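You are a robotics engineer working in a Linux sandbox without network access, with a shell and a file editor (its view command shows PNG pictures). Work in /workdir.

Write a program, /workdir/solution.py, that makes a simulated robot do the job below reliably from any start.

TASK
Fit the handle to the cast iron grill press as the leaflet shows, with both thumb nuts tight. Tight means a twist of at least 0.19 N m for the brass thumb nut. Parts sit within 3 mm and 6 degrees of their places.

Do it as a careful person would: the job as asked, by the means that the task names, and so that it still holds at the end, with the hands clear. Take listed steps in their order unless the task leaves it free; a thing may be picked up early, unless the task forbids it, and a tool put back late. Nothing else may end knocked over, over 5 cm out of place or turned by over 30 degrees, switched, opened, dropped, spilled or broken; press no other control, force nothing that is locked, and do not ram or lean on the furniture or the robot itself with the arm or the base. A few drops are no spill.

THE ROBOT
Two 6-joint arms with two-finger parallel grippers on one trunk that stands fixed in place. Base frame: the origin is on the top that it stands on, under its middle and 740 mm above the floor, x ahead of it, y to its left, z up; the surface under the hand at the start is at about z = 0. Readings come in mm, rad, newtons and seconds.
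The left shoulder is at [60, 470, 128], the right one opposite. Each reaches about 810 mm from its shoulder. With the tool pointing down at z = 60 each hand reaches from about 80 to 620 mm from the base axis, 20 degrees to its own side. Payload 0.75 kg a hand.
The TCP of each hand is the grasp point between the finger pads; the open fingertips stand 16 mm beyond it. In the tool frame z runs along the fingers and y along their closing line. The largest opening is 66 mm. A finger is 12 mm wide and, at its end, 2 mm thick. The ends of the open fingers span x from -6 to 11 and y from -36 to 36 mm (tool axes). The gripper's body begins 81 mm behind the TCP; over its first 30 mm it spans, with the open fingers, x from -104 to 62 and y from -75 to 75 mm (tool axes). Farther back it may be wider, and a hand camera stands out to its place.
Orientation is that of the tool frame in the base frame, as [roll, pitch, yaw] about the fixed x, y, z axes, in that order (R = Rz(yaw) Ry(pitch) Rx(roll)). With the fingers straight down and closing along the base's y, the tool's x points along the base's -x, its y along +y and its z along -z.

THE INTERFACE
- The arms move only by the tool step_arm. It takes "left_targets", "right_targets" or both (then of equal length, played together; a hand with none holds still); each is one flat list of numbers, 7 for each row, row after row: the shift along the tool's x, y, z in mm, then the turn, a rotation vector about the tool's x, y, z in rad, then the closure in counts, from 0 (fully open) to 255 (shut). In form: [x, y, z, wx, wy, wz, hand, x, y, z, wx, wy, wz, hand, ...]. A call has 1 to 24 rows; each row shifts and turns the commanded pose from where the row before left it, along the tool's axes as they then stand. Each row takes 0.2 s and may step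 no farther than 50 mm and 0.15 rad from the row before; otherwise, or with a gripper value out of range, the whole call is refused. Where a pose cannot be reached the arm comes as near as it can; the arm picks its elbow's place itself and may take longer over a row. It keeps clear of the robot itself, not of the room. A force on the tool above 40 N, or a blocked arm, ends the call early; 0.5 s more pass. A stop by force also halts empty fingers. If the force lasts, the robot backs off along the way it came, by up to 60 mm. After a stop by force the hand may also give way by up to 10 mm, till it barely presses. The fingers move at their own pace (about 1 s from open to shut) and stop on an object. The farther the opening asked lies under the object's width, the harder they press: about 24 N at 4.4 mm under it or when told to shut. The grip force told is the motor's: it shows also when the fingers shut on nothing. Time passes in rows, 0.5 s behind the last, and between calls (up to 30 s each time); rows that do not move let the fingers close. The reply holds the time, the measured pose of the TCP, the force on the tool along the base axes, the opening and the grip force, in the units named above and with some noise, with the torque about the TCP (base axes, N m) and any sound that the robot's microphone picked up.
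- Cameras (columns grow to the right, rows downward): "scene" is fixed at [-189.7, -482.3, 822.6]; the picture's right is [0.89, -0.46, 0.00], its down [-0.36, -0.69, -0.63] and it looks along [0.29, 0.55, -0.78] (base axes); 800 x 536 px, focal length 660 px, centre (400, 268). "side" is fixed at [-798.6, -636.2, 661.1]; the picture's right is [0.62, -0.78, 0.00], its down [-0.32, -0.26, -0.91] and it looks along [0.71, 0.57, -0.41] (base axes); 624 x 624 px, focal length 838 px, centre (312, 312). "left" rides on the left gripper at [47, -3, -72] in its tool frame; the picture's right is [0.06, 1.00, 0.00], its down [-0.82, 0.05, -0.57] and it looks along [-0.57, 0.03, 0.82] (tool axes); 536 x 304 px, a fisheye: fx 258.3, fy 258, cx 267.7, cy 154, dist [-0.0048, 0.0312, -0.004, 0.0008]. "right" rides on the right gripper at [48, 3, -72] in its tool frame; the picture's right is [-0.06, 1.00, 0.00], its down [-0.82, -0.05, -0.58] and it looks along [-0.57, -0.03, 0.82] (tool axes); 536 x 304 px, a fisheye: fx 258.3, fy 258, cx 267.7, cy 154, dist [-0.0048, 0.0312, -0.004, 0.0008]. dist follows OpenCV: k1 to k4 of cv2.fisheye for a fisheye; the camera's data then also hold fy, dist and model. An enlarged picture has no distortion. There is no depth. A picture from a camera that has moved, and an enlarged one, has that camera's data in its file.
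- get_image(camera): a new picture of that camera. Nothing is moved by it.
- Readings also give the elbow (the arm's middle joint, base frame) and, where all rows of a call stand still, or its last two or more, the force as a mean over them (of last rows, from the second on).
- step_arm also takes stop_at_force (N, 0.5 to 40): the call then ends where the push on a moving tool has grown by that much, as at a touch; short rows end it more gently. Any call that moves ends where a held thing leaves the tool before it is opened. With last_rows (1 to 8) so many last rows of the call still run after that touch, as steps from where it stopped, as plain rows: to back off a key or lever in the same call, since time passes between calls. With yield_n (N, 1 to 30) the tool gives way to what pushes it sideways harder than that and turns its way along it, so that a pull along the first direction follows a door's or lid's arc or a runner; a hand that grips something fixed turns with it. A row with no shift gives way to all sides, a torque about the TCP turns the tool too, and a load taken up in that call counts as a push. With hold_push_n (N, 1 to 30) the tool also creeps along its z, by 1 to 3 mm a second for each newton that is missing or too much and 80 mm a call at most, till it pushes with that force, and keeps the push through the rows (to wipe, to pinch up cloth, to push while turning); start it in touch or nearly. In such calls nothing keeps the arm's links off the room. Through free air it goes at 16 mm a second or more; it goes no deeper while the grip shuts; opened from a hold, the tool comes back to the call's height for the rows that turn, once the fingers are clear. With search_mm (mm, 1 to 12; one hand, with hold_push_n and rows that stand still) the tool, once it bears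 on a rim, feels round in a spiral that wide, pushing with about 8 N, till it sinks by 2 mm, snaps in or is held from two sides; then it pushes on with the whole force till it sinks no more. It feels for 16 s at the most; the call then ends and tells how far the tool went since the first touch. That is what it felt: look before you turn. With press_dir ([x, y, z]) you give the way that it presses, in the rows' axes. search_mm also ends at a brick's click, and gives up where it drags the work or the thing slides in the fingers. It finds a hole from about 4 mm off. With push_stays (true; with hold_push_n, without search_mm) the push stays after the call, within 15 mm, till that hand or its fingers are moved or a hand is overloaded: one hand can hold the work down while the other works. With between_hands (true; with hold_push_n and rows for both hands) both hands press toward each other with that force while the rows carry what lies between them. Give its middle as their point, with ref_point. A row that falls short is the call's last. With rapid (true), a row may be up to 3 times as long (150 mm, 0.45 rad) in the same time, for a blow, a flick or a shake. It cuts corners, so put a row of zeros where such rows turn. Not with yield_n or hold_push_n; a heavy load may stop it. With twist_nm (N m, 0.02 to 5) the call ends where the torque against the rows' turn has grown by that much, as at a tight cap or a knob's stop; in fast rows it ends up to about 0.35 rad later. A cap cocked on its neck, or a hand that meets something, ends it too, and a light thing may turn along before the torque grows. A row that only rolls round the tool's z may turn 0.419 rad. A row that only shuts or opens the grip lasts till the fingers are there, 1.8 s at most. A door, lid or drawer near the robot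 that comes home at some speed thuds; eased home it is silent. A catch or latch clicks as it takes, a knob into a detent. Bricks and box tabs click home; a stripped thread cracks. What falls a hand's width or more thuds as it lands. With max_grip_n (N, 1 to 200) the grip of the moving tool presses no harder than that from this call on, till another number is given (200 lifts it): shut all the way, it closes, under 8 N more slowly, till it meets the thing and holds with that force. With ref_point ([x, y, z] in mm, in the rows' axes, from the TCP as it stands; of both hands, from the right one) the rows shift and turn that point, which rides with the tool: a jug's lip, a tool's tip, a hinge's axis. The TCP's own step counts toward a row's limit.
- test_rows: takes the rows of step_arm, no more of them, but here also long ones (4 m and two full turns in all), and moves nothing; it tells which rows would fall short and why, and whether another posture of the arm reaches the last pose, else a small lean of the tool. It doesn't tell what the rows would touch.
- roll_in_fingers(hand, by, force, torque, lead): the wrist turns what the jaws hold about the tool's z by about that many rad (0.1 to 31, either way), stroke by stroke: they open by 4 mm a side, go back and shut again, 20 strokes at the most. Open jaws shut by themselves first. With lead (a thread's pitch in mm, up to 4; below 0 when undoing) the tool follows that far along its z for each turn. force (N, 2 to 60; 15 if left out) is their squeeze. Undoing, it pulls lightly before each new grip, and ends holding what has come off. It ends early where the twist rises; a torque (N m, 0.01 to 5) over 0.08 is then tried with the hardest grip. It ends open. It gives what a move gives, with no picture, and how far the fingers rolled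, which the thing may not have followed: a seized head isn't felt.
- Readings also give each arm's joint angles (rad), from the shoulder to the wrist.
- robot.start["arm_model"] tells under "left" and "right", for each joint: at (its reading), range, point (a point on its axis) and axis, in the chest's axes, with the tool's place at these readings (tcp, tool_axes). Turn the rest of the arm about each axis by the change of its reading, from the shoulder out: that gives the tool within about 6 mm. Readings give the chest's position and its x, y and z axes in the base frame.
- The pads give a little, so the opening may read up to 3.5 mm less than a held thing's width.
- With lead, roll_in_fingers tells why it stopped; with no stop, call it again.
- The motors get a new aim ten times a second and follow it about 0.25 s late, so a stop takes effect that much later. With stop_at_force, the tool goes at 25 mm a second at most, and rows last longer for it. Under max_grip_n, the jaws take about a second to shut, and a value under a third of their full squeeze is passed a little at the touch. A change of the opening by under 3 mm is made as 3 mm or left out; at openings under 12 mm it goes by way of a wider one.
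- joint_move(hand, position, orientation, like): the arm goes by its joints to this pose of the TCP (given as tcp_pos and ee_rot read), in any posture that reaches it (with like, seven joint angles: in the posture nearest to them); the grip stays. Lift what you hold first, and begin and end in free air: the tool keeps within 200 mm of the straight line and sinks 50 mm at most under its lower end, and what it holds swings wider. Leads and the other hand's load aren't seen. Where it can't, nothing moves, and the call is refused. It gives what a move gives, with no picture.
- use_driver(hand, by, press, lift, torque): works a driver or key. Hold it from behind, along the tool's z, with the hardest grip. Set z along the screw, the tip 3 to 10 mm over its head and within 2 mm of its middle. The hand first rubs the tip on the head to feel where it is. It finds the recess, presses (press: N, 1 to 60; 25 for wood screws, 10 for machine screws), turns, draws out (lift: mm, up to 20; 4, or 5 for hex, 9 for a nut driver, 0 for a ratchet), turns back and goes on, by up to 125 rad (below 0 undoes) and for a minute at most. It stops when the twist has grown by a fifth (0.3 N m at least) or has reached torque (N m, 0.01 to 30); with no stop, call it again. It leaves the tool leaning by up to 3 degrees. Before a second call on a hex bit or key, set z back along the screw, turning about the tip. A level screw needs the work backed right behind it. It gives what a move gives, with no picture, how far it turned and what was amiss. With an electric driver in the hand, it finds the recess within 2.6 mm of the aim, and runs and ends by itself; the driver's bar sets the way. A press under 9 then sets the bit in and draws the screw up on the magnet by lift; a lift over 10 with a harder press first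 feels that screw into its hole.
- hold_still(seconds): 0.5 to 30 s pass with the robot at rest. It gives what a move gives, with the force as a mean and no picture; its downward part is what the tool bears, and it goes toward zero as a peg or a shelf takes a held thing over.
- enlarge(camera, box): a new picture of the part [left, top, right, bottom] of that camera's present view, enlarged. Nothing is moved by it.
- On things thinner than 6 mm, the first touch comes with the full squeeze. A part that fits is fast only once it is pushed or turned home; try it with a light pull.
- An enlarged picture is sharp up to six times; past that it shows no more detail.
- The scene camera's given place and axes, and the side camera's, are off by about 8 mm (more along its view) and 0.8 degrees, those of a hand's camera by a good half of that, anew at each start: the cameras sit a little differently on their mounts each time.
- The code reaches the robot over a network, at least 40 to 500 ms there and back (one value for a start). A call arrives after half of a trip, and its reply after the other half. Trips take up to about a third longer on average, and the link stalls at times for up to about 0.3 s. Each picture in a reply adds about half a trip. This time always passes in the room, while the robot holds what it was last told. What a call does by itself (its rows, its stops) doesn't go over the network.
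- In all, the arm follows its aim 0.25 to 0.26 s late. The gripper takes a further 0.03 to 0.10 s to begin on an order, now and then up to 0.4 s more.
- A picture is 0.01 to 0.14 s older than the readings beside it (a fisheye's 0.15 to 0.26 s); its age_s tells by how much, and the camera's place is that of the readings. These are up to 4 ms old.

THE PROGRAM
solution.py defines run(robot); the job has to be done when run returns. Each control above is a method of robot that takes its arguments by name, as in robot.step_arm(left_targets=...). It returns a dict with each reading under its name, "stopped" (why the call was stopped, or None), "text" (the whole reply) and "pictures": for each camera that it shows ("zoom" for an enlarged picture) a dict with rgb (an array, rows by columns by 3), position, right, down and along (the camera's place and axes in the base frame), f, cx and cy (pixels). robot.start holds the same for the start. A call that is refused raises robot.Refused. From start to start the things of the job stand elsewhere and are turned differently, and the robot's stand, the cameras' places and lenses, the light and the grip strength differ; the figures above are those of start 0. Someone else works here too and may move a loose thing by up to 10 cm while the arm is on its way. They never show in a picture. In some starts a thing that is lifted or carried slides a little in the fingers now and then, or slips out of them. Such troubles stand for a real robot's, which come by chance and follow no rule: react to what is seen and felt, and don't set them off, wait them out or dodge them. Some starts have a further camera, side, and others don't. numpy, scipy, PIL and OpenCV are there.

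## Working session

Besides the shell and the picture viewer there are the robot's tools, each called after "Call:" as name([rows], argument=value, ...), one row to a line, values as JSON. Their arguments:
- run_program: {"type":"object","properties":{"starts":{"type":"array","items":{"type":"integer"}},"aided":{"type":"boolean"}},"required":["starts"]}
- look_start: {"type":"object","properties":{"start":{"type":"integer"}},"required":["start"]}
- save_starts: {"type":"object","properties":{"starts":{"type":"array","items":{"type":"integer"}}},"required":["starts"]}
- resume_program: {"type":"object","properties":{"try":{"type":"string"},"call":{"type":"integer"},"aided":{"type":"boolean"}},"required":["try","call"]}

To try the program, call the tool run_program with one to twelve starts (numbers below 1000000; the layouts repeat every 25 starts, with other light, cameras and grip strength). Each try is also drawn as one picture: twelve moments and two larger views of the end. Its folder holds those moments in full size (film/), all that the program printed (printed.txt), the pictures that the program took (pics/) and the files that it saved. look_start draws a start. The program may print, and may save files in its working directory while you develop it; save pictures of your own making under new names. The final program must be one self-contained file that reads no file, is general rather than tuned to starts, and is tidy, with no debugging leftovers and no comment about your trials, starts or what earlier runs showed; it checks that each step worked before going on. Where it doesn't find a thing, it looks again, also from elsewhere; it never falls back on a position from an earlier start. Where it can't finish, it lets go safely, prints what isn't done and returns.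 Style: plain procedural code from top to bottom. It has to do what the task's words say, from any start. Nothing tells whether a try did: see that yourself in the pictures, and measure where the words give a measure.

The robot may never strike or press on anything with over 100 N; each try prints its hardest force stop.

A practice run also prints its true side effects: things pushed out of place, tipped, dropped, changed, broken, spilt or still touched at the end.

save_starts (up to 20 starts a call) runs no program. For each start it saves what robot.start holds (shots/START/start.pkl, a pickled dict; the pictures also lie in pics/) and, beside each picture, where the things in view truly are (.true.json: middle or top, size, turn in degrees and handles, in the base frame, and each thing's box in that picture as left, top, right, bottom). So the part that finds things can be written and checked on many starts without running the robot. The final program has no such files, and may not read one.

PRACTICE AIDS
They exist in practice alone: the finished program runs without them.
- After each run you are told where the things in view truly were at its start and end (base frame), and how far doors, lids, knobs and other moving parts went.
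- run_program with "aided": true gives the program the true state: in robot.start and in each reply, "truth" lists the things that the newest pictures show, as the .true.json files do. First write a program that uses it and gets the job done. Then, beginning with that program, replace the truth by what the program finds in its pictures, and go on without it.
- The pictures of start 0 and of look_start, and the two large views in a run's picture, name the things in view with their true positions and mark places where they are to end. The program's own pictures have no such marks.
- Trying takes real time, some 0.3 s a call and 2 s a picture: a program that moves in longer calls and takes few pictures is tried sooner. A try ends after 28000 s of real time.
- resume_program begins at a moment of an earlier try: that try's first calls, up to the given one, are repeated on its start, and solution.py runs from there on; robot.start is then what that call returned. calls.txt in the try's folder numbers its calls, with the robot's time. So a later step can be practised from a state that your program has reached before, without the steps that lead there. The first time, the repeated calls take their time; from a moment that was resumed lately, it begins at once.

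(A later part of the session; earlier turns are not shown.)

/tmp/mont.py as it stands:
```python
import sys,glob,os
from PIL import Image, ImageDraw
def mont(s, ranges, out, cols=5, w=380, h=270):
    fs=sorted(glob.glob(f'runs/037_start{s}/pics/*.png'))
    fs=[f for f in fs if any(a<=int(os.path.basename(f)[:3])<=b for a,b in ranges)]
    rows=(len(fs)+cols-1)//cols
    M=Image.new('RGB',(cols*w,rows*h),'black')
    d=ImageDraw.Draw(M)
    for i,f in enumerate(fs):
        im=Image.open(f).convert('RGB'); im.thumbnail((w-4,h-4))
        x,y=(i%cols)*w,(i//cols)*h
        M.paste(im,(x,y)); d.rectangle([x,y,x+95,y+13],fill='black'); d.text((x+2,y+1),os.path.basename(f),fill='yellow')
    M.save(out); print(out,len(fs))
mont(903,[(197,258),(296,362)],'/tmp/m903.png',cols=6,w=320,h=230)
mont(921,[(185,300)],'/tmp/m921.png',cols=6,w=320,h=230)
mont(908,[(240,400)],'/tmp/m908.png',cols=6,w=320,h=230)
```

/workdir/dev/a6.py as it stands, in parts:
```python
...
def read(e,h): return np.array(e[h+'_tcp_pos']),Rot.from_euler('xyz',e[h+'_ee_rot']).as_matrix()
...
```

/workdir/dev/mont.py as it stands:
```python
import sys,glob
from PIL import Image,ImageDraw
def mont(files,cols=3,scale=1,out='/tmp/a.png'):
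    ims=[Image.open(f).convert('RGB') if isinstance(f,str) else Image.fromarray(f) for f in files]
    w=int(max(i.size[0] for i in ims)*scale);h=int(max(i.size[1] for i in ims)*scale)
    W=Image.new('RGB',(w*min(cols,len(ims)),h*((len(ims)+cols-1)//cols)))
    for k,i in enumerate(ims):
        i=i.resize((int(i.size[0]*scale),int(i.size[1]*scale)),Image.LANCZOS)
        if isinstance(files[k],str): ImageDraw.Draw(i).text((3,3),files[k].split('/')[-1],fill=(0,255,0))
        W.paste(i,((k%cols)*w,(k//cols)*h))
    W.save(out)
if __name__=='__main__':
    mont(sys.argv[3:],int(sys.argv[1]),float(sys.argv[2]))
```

View /tmp/all0.png

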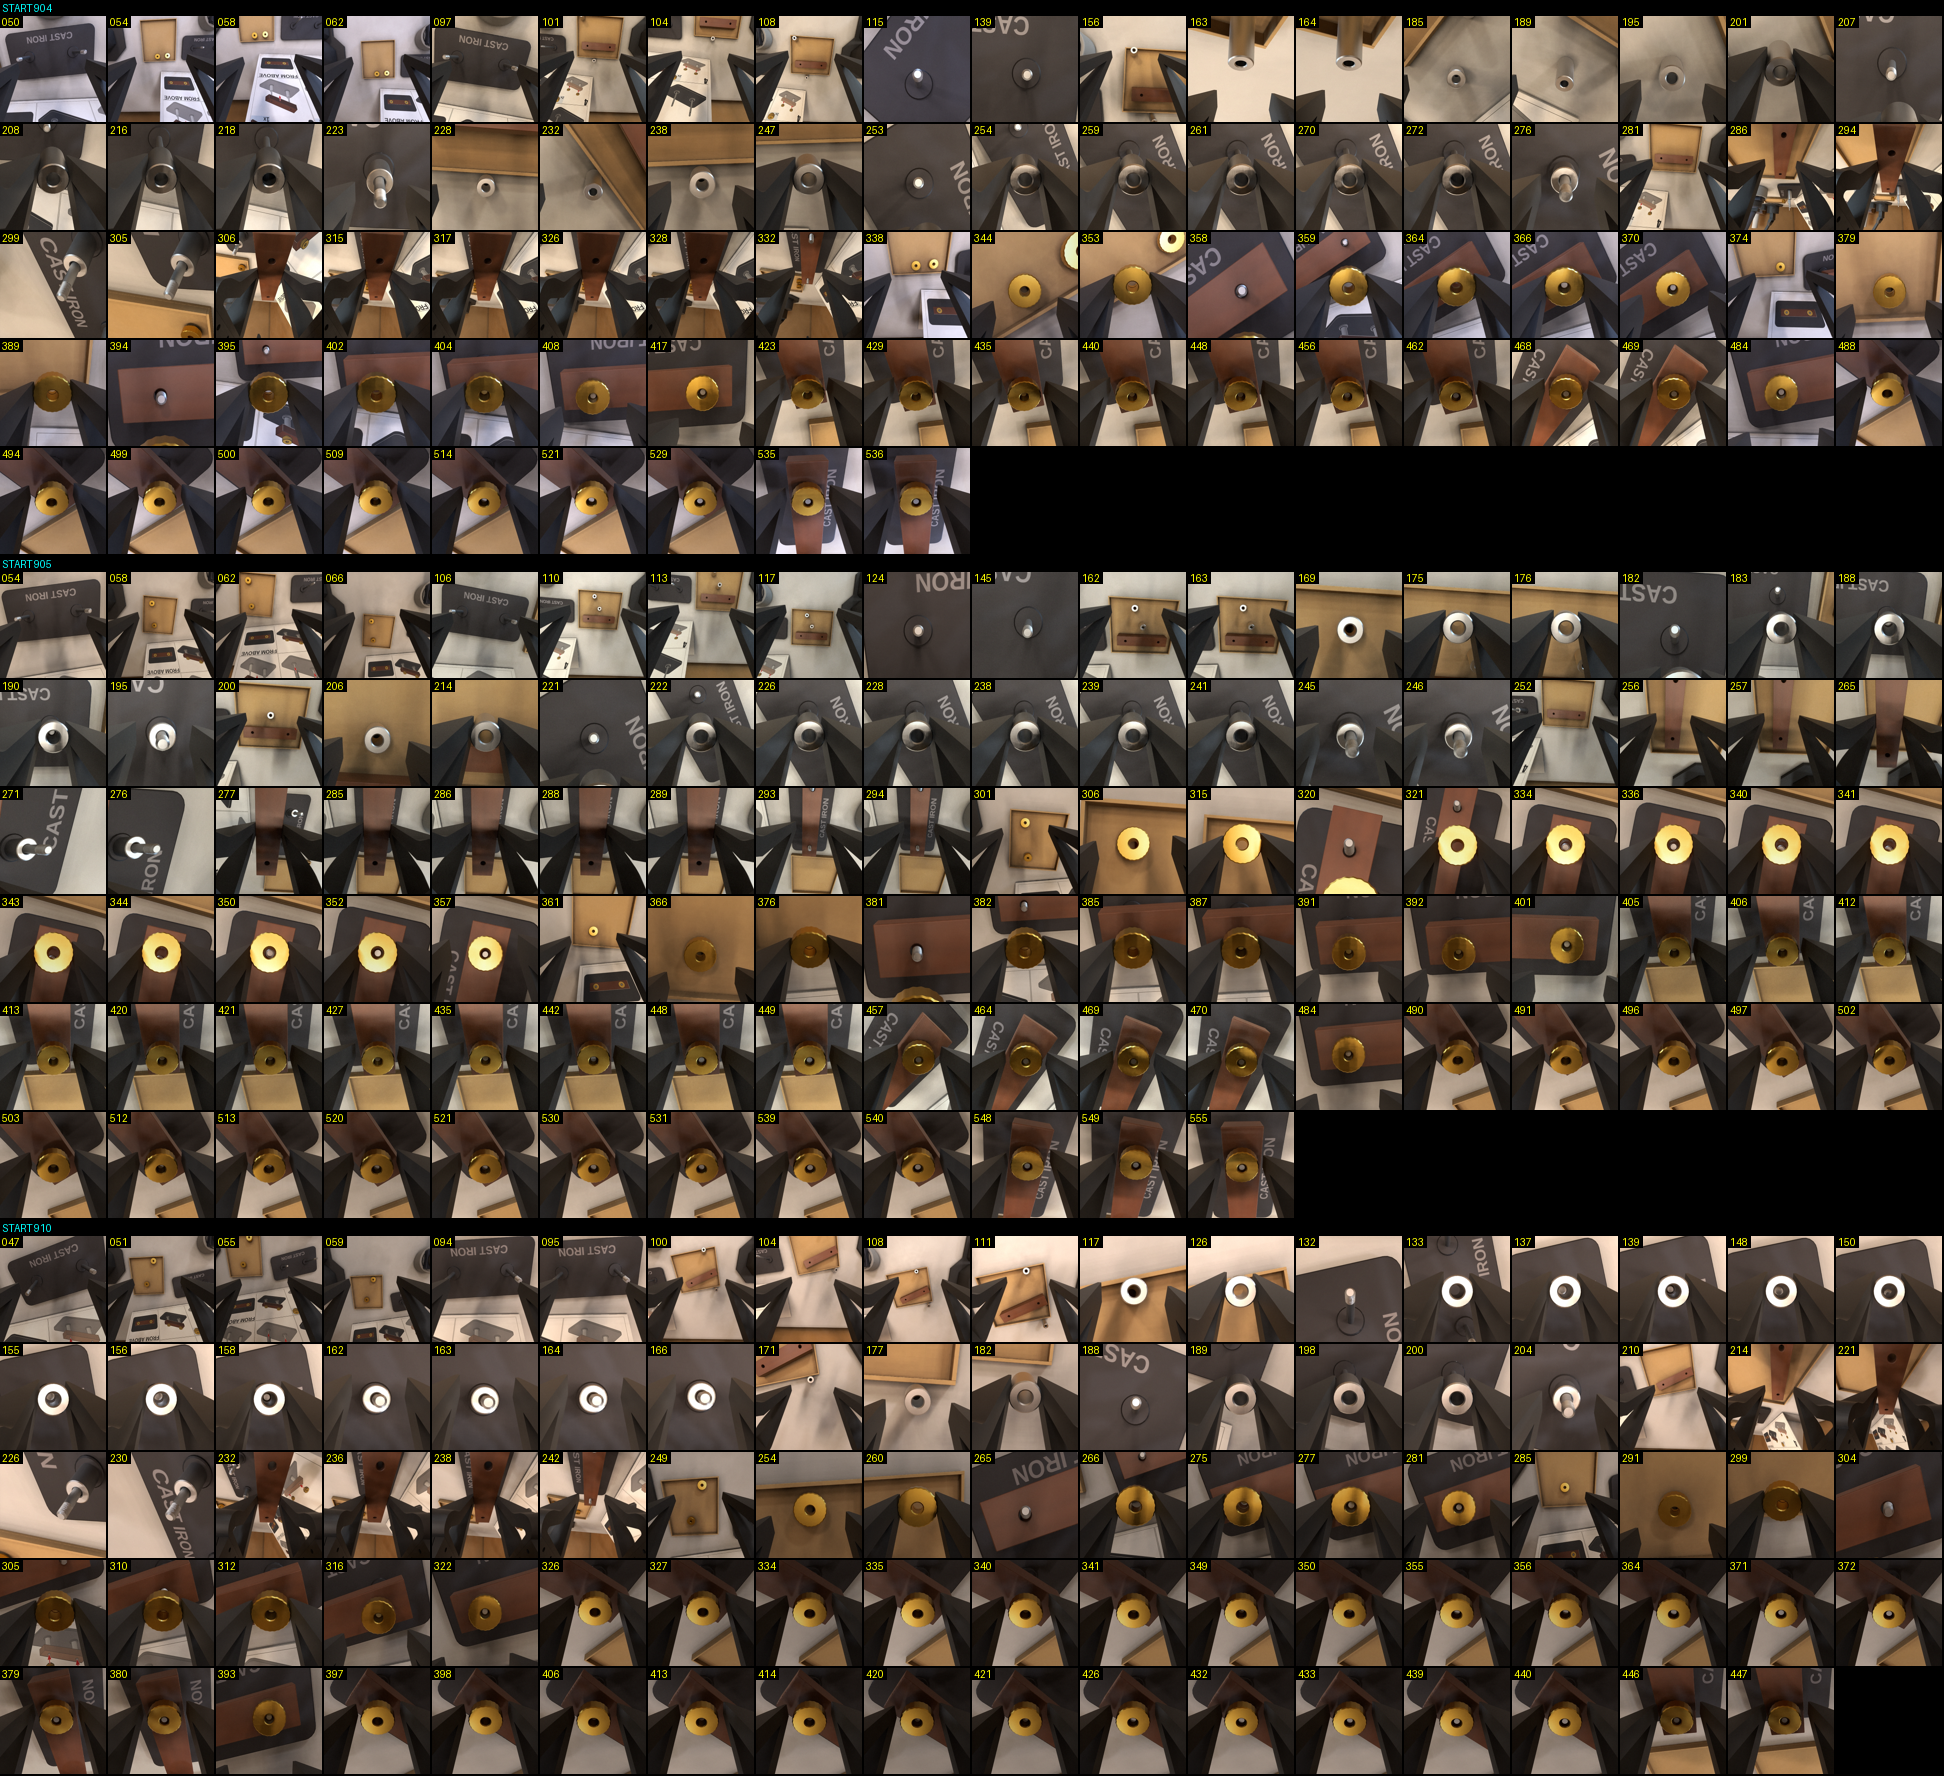

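View /tmp/all1.png

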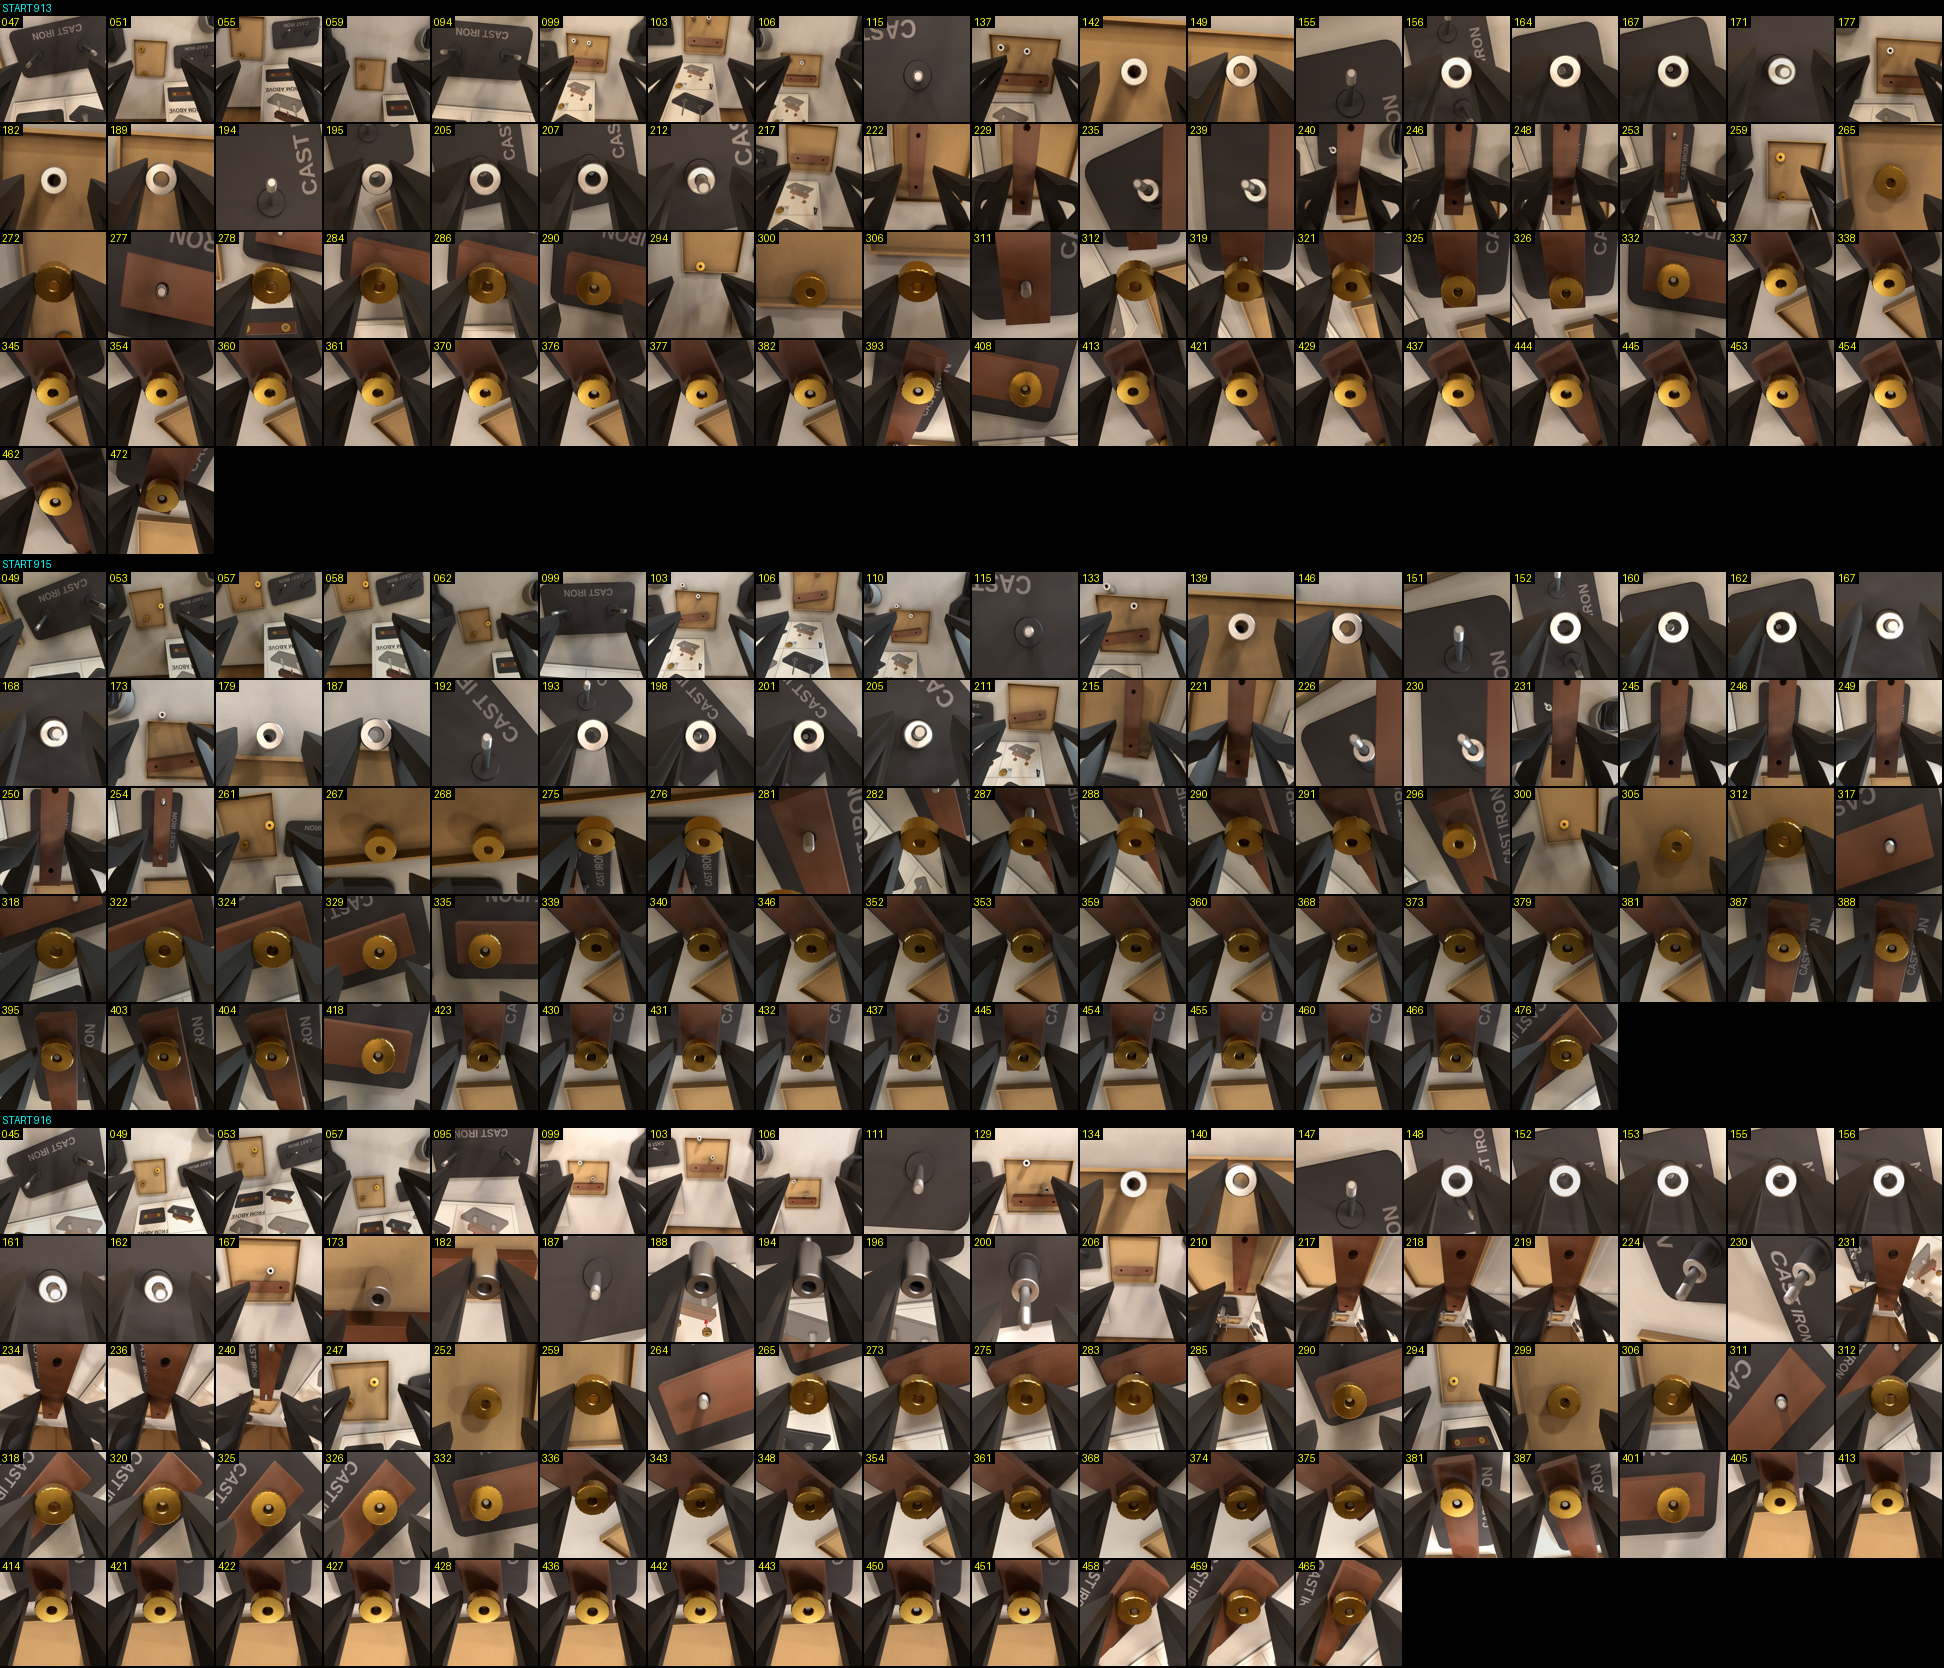

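View /tmp/all2.png

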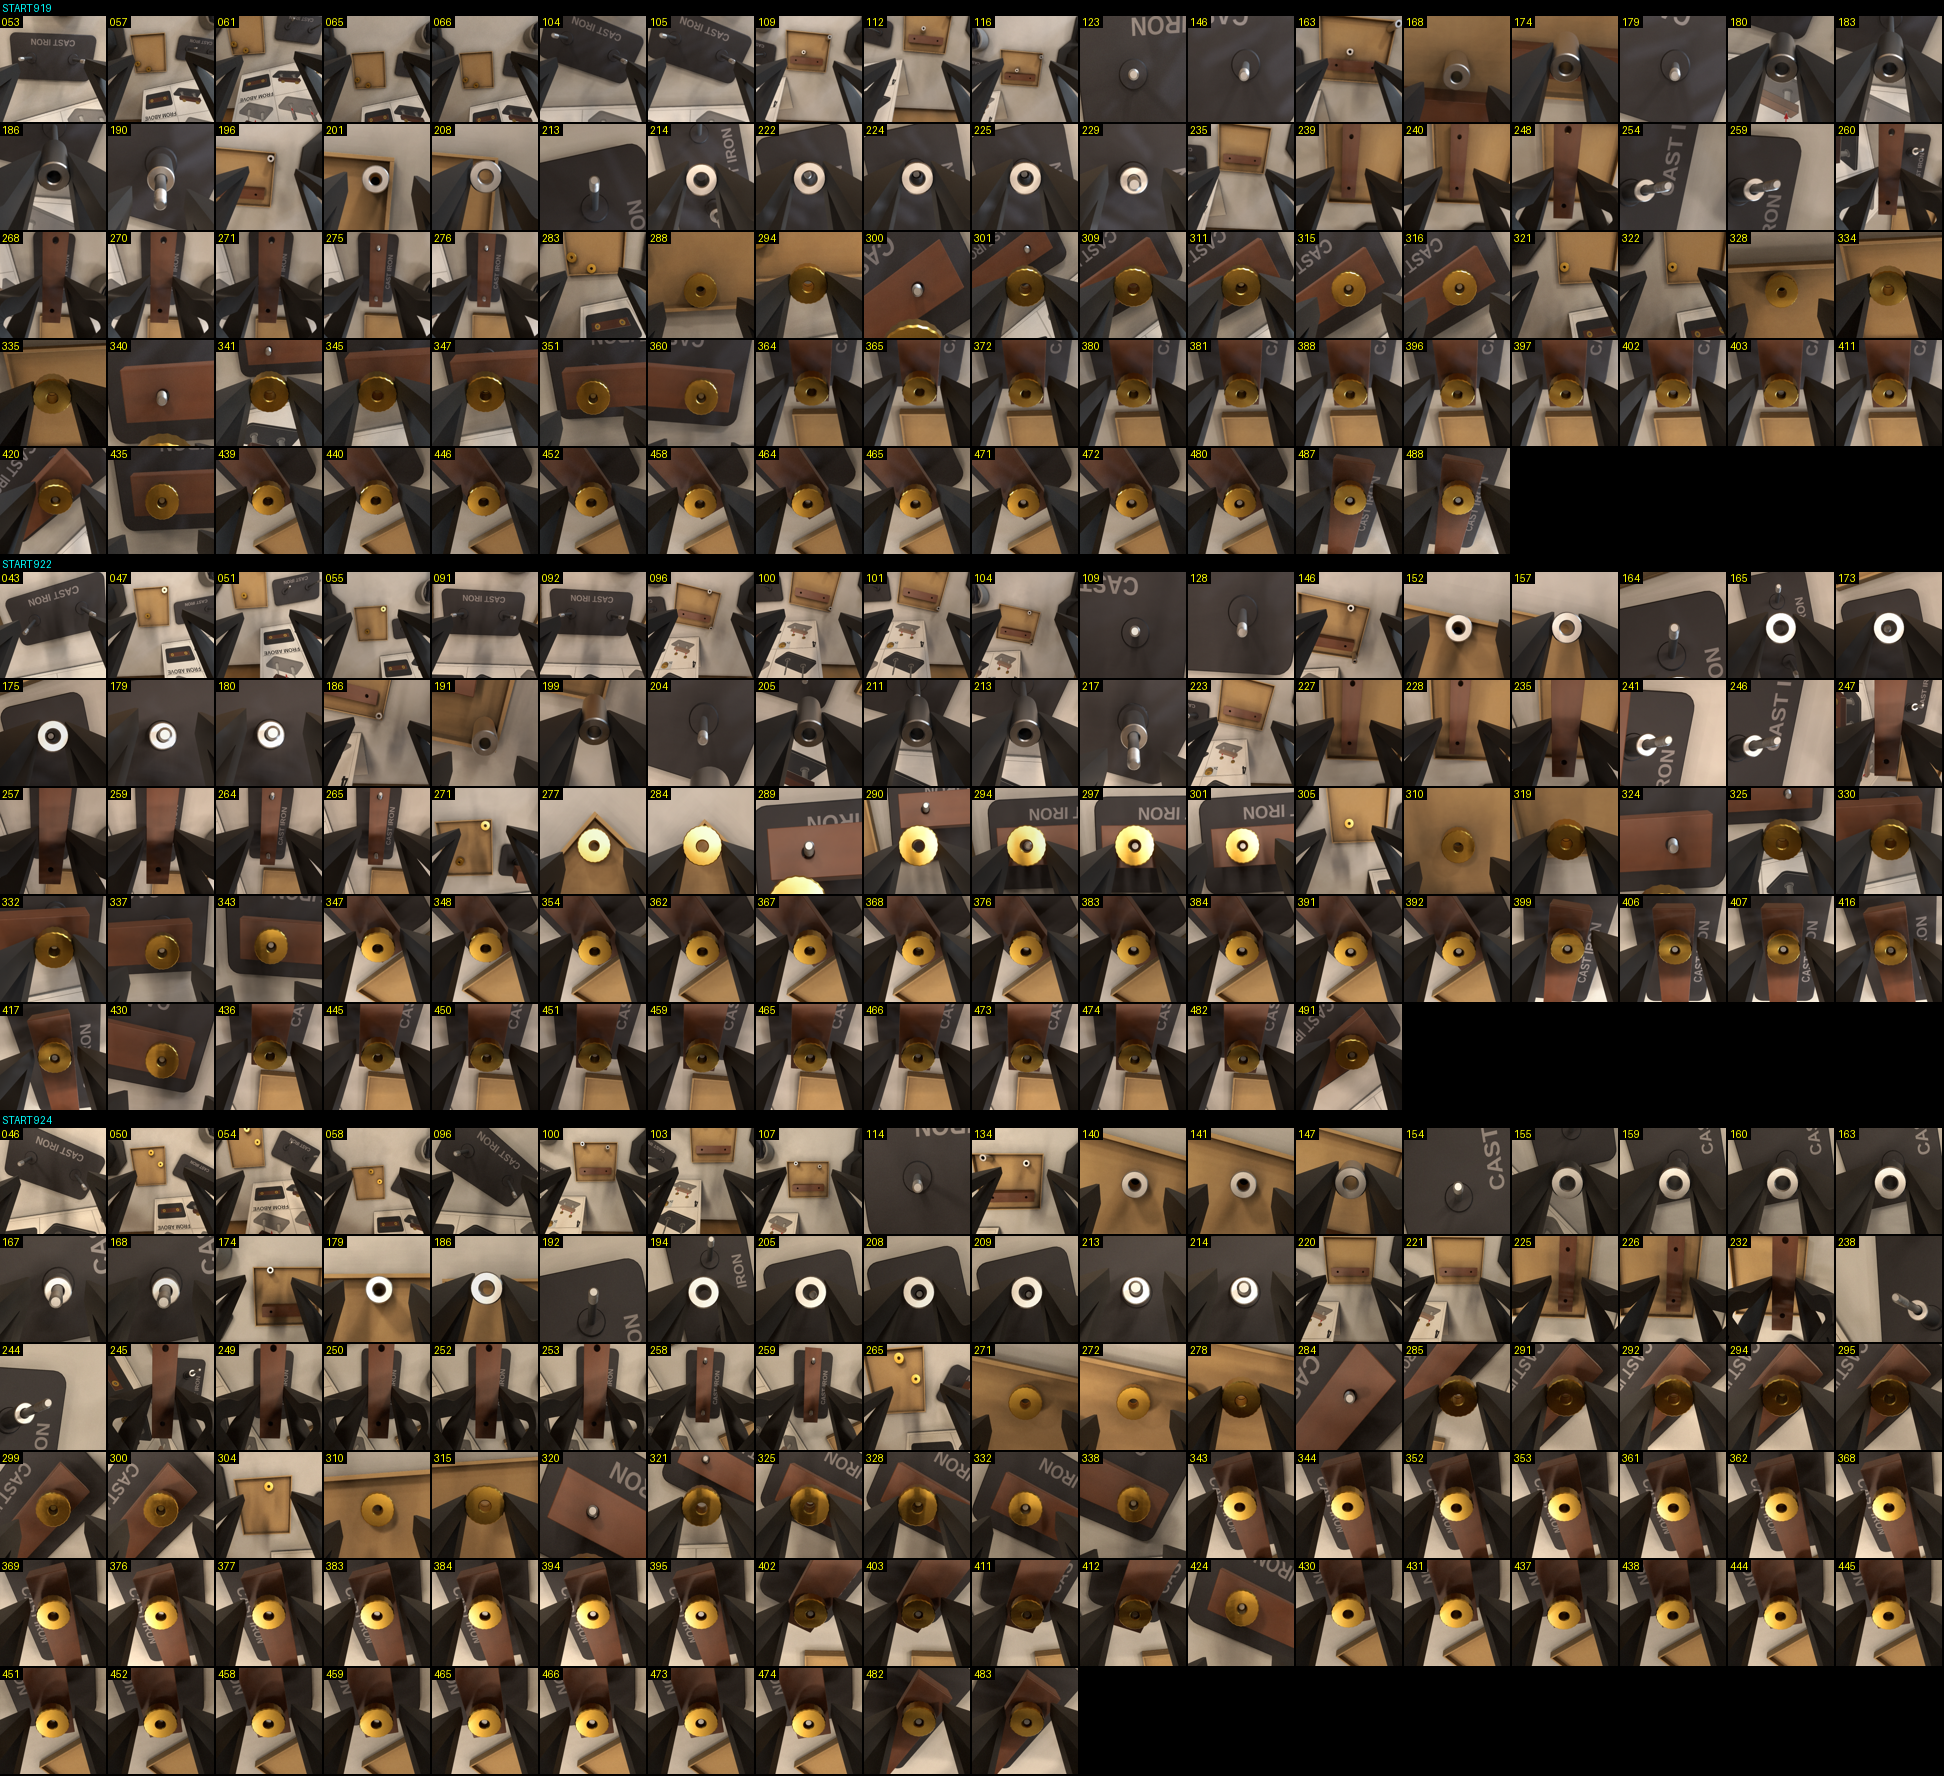

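```bash
cd /workdir && sed -n '/^def pick/,/^def free_spots/p;/^def put_down/,/^def leads_on/p;/^def fetch/,/^def find_plate/p;/^def set_on/,/^def nut_grip/p;/^def call/,/^def lag_at/p' solution.py; sed -n 140,180p runs/037_start904/calls.txt | tr '\n' ';'; ls runs/037_start904/film; python3 - <<'EOF'
exec(open('/tmp/mont.py').read().split('mont(903')[0])
mont(904,[(150,250)],'/tmp/m904.png',cols=6,w=320,h=260)
EOF
```

```text
def call(name, **arguments):
    reply = getattr(S.robot, name)(**arguments)
    if "left_tcp_pos" in reply:
        take_readings(reply)
    return reply


def span(shape, grip):
    """How wide a part is between the fingers, with the tool at this pose in the part's frame."""
    return shape.top if abs(grip[2, 1]) > 0.7 else 2 * shape.half[1]


def holds(hand, shape, grip=np.eye(4)):
    return -3 < finger_gap(hand) - span(shape, grip) < 1


def lose_sight(place):
    """Bear in mind that a part has been dropped or pushed near this place."""
    S.drops, S.checked = [place * [1, 1, 0]], []


def check_grip(hand):
    part = S.held.get(hand)
    if part and ("left the tool" in S.reply["text"] or not holds(hand, part.shape, inverse(part.pose))):
        S.command[hand], S.just_dropped = read_pose(hand), True
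        lose_sight(tool_now(hand)[:3, 3])
        raise Mishap(f"the {S.held.pop(hand).shape.name} slipped out of the fingers")


def lag_at(hand, q):
def pick(hand, part, way):
    """Look at a part once more from just above it, and take it up."""
    shape, centre, upright = part.shape, apply(inverse(way.tool), middle_of(part)), is_upright(part.pose)
    back = way_back(way.tool, way.gap, part)
    above = shifted(way.tool, 28 * back - 17 * way.tool[:3, 2])
    set_fingers(hand, way.gap)
    travel(hand, shifted(above, 50 * back), above)
    view = take_close(hand, apply(part.pose, UP * 0.75 * shape.top), 1.2 * shape.half[0] + 22)
    T, fit = refit(view, shape, part.pose, 7, 0 if upright else 2)
    if fit.share < 0.5:
        raise Mishap(f"the {shape.name} is no longer where it was")
    tool = T @ inverse(part.pose) @ way.tool
    part.pose, close = T, tolerances(0.8, 1.2 if upright else 0.8, 1, 1.5)
    move(hand, shifted(tool, 24 * back), pace=8)
    settle(hand, shifted(tool, 24 * back), centre, close)
    S.shunned.append(tool)
    S.retreat = shifted(tool, 60 * back)
    if not move(hand, tool, pace=6) or settle(hand, tool, centre, close, tries=4) > 3:
        raise Mishap(f"the fingers did not get down round the {shape.name}")
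    set_fingers(hand, 0)
    if not holds(hand, shape, way.grip):
        raise Mishap(f"the fingers did not shut on the {shape.name} as they should")
    S.shunned.pop()
    S.held[hand] = SimpleNamespace(shape=shape, pose=inverse(way.grip), origin=tool @ inverse(way.grip))
    S.loose = [other for other in S.loose if other is not part]
    retreat(hand)


def let_go(hand):
    S.held.pop(hand, None)
    set_fingers(hand, finger_gap(hand) + 10)


def free_spots(hand, part, tilt):
def put_down(hand, goal):
    """Lay the held part down at a free place."""
    part = S.held[hand]
    way = stance(hand, part.shape, goal, inverse(part.pose), obstacles(), (4.5,))
    tool = way.tool if way.room > -np.inf else goal @ inverse(part.pose)
    travel(hand, shifted(tool, UP * 15))
    settle(hand, shifted(tool, UP * 15), middle_of(part), tolerances(2, 1, 1, 3))
    move(hand, shifted(tool, UP * -0.5), pace=3)
    let_go(hand)
    S.loose.append(SimpleNamespace(shape=part.shape, pose=goal, score=3))
    move(hand, tool_now(hand) @ pose([0, 0, -20]), pace=6)
    rise(hand, 30)


def leads_on(hand, part, spot, goal):
def fetch(shape, goal):
    """Get a part into the fingers so that it can be set at the goal. Tells the hand."""
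    for attempt in range(8):
        part = find(shape)
        side = middle_of(part)[1]
        hands = sorted((hand for hand in HANDS if SIDE[hand] * side > -140), key=lambda hand: -SIDE[hand] * side)
        for hand in hands:
            way = plan(hand, part, part.pose, goal)
            if way:
                pick(hand, part, way)
                return hand
        aside = plan_aside(hands, part, goal)
        sweep = (not aside or aside[1].room < 0.3 and attempt < 3) and plan_push(hands, part)
        if sweep:
            push(sweep[0], part, *sweep[1:])
        elif aside:
            hand, way, spot = aside
            pick(hand, part, way)
            put_down(hand, spot)
        else:
            part.score = 0
            break
    raise Mishap(f"the {shape.name} could not be gripped for its place")


# ---------------------------------------------------------------- the plate

def find_plate(hand):
def set_on(hand, stud, z):
    """Bring the held part over its stud or studs, and lower it to this height."""
    part = S.held[hand]
    measure_held(hand)
    way = stance(hand, part.shape, seat(stud, z), inverse(part.pose), obstacles(), (4.5,))
    if way.room < -2:
        raise Mishap(f"the {part.shape.name} can't be brought to its place as it is held")
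    sight(hand, (stud,) if stud else (1, -1), way.tool)
    measure_held(hand)

    def tool(height):
        return seat(stud, height) @ pose(rotation=way.turned) @ inverse(part.pose)

    S.tried.append((part.shape, stud))
    move(hand, tool(STUD_TOP + 20), pace=10)
    for aside in ((0, 0), (1.5, 0), (-1.5, 0), (0, 1.5), (0, -1.5)):
        if enter(hand, stud, way.turned, aside):
            move(hand, tool(z), pace=4)
            if pose_error(hand, tool(z), part.pose[:3, 3])[2] > -5:
                return
        rise(hand, STUD_TOP + 6 - (tool_now(hand) @ part.pose)[2, 3])
    raise Mishap(f"the {part.shape.name} did not go down over the stud")


def seen_on(hand, shape, stud, z, spread=3):
    """The pose of a part that should sit at about this height on its stud or studs; None if it isn't seen there."""
    T = seat(stud, z)
    view = take_close(hand, apply(T, UP * shape.top), 1.2 * shape.half[0] + 20)
    fit = fit_part(view, view.log, shape, inverse(camera_pose(view)) @ T, (2, 2, spread, 0.01, 0.01, 0.5), 5)
    return T @ fit.change if fit.share > 0.5 and fit.count > 25 and np.abs(fit.x[:3]).max() < 5 else None


def is_on(hand, shape, stud, z):
    """Look from above whether a part sits on its stud or studs."""
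    forget(PLACE, (2, 2, 0.5 * DEG))
    if not look_at_stud(hand, stud, pose(rotation=pointing(0, 15 * DEG))):
        find_plate(hand)
        look_at_stud(hand, stud, pose(rotation=pointing(0, 15 * DEG)))
    return seen_on(hand, shape, stud, z) is not None


def mount(shape, stud, z):
    """Set a part over a stud, or over both, to rest at this height. One that has slipped may already be there."""
    if (shape, stud) not in S.tried or not is_on(S.working, shape, stud, z):
        hand = fetch(shape, seat(stud, z))
        set_on(hand, stud, z)
        let_go(hand)
        rise(hand, 45)
        if seen_on(hand, shape, stud, z) is None:
            raise Mishap(f"the {shape.name} is not seen in its place")
    S.mounted.append((shape, stud, z))


# ---------------------------------------------------------------- the nuts

def nut_grip(hand, centre, yaw, pads=NUT_PADS):
140 295.8 s step_arm;141 296.7 s joint_move;142 302.1 s step_arm;143 305.1 s step_arm;144 306.2 s step_arm;145 308.4 s step_arm;146 310.5 s step_arm;147 313.3 s step_arm;148 314.6 s step_arm;149 315.6 s joint_move;150 319.8 s step_arm;151 319.9 s enlarge;152 322.4 s step_arm;153 323.4 s joint_move;154 327.6 s step_arm;155 327.9 s enlarge;156 340.8 s step_arm;157 343.1 s step_arm;158 344.1 s joint_move;159 347.0 s step_arm;160 347.2 s enlarge;161 349.1 s step_arm;162 350.5 s step_arm;163 352.4 s step_arm;164 353.7 s step_arm;165 356.2 s step_arm;166 356.4 s enlarge;167 359.0 s step_arm;168 360.0 s joint_move;169 363.5 s step_arm;170 363.7 s get_image;171 364.1 s enlarge;172 364.8 s enlarge;173 366.8 s step_arm;174 368.3 s step_arm;175 369.6 s step_arm;176 371.0 s step_arm;177 372.3 s step_arm;178 373.6 s step_arm;179 374.9 s step_arm;180 375.1 s enlarge;00_0s.png
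01_31s.png
02_61s.png
03_97s.png
04_146s.png
05_209s.png
06_261s.png
07_382s.png
08_543s.png
09_714s.png
10_795s.png
11_922s.png
/tmp/m904.png 18
```

View /tmp/m904.png

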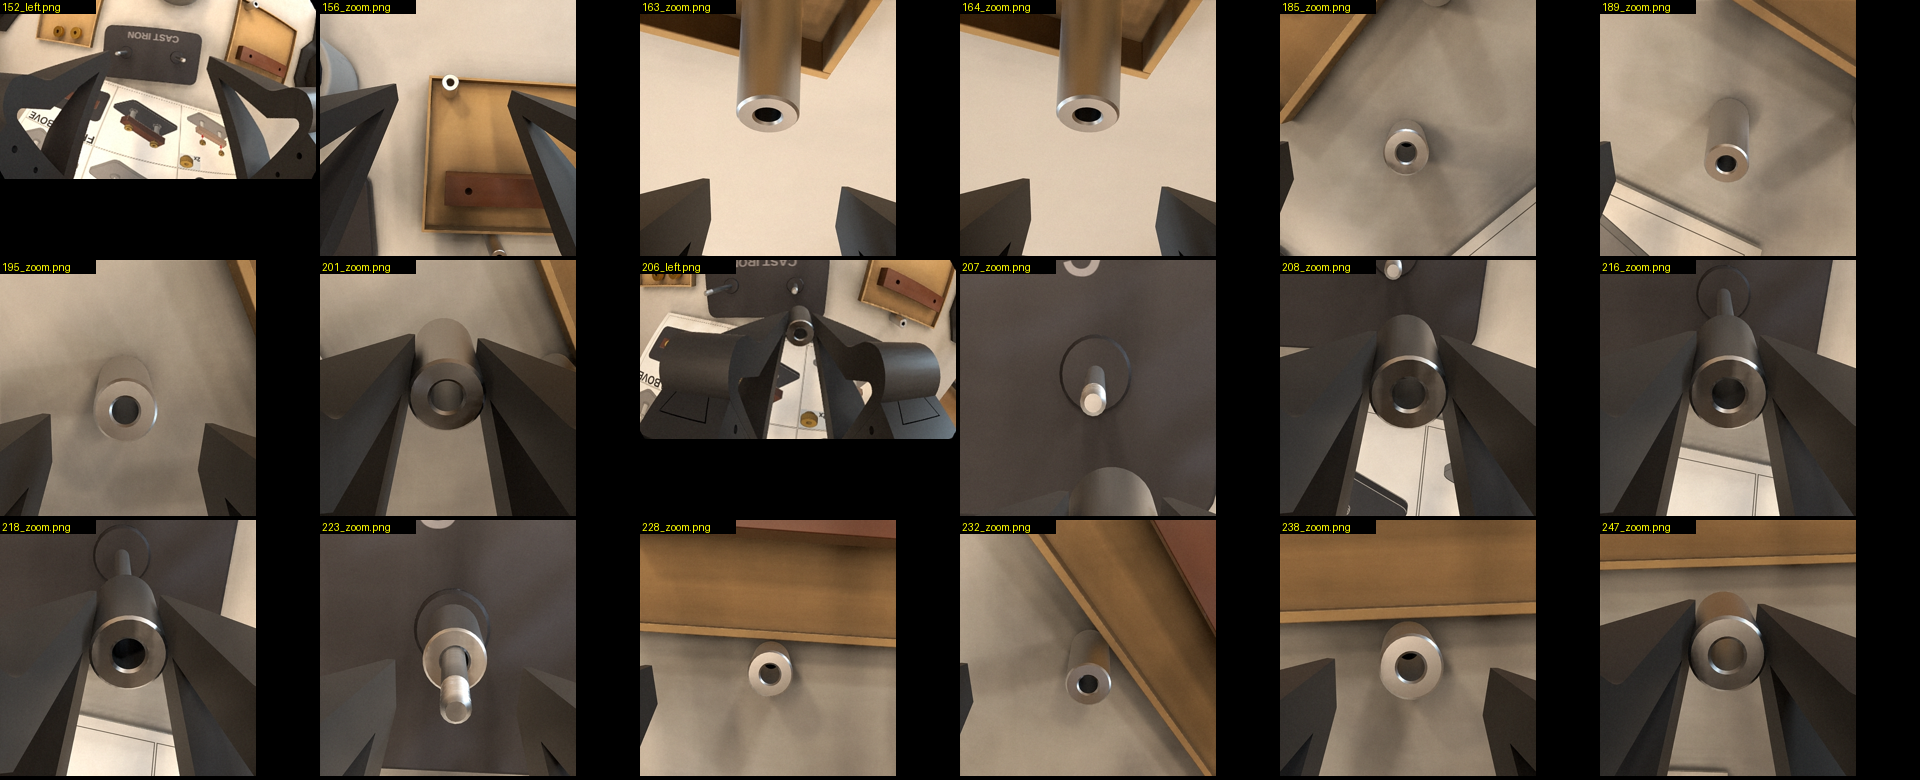

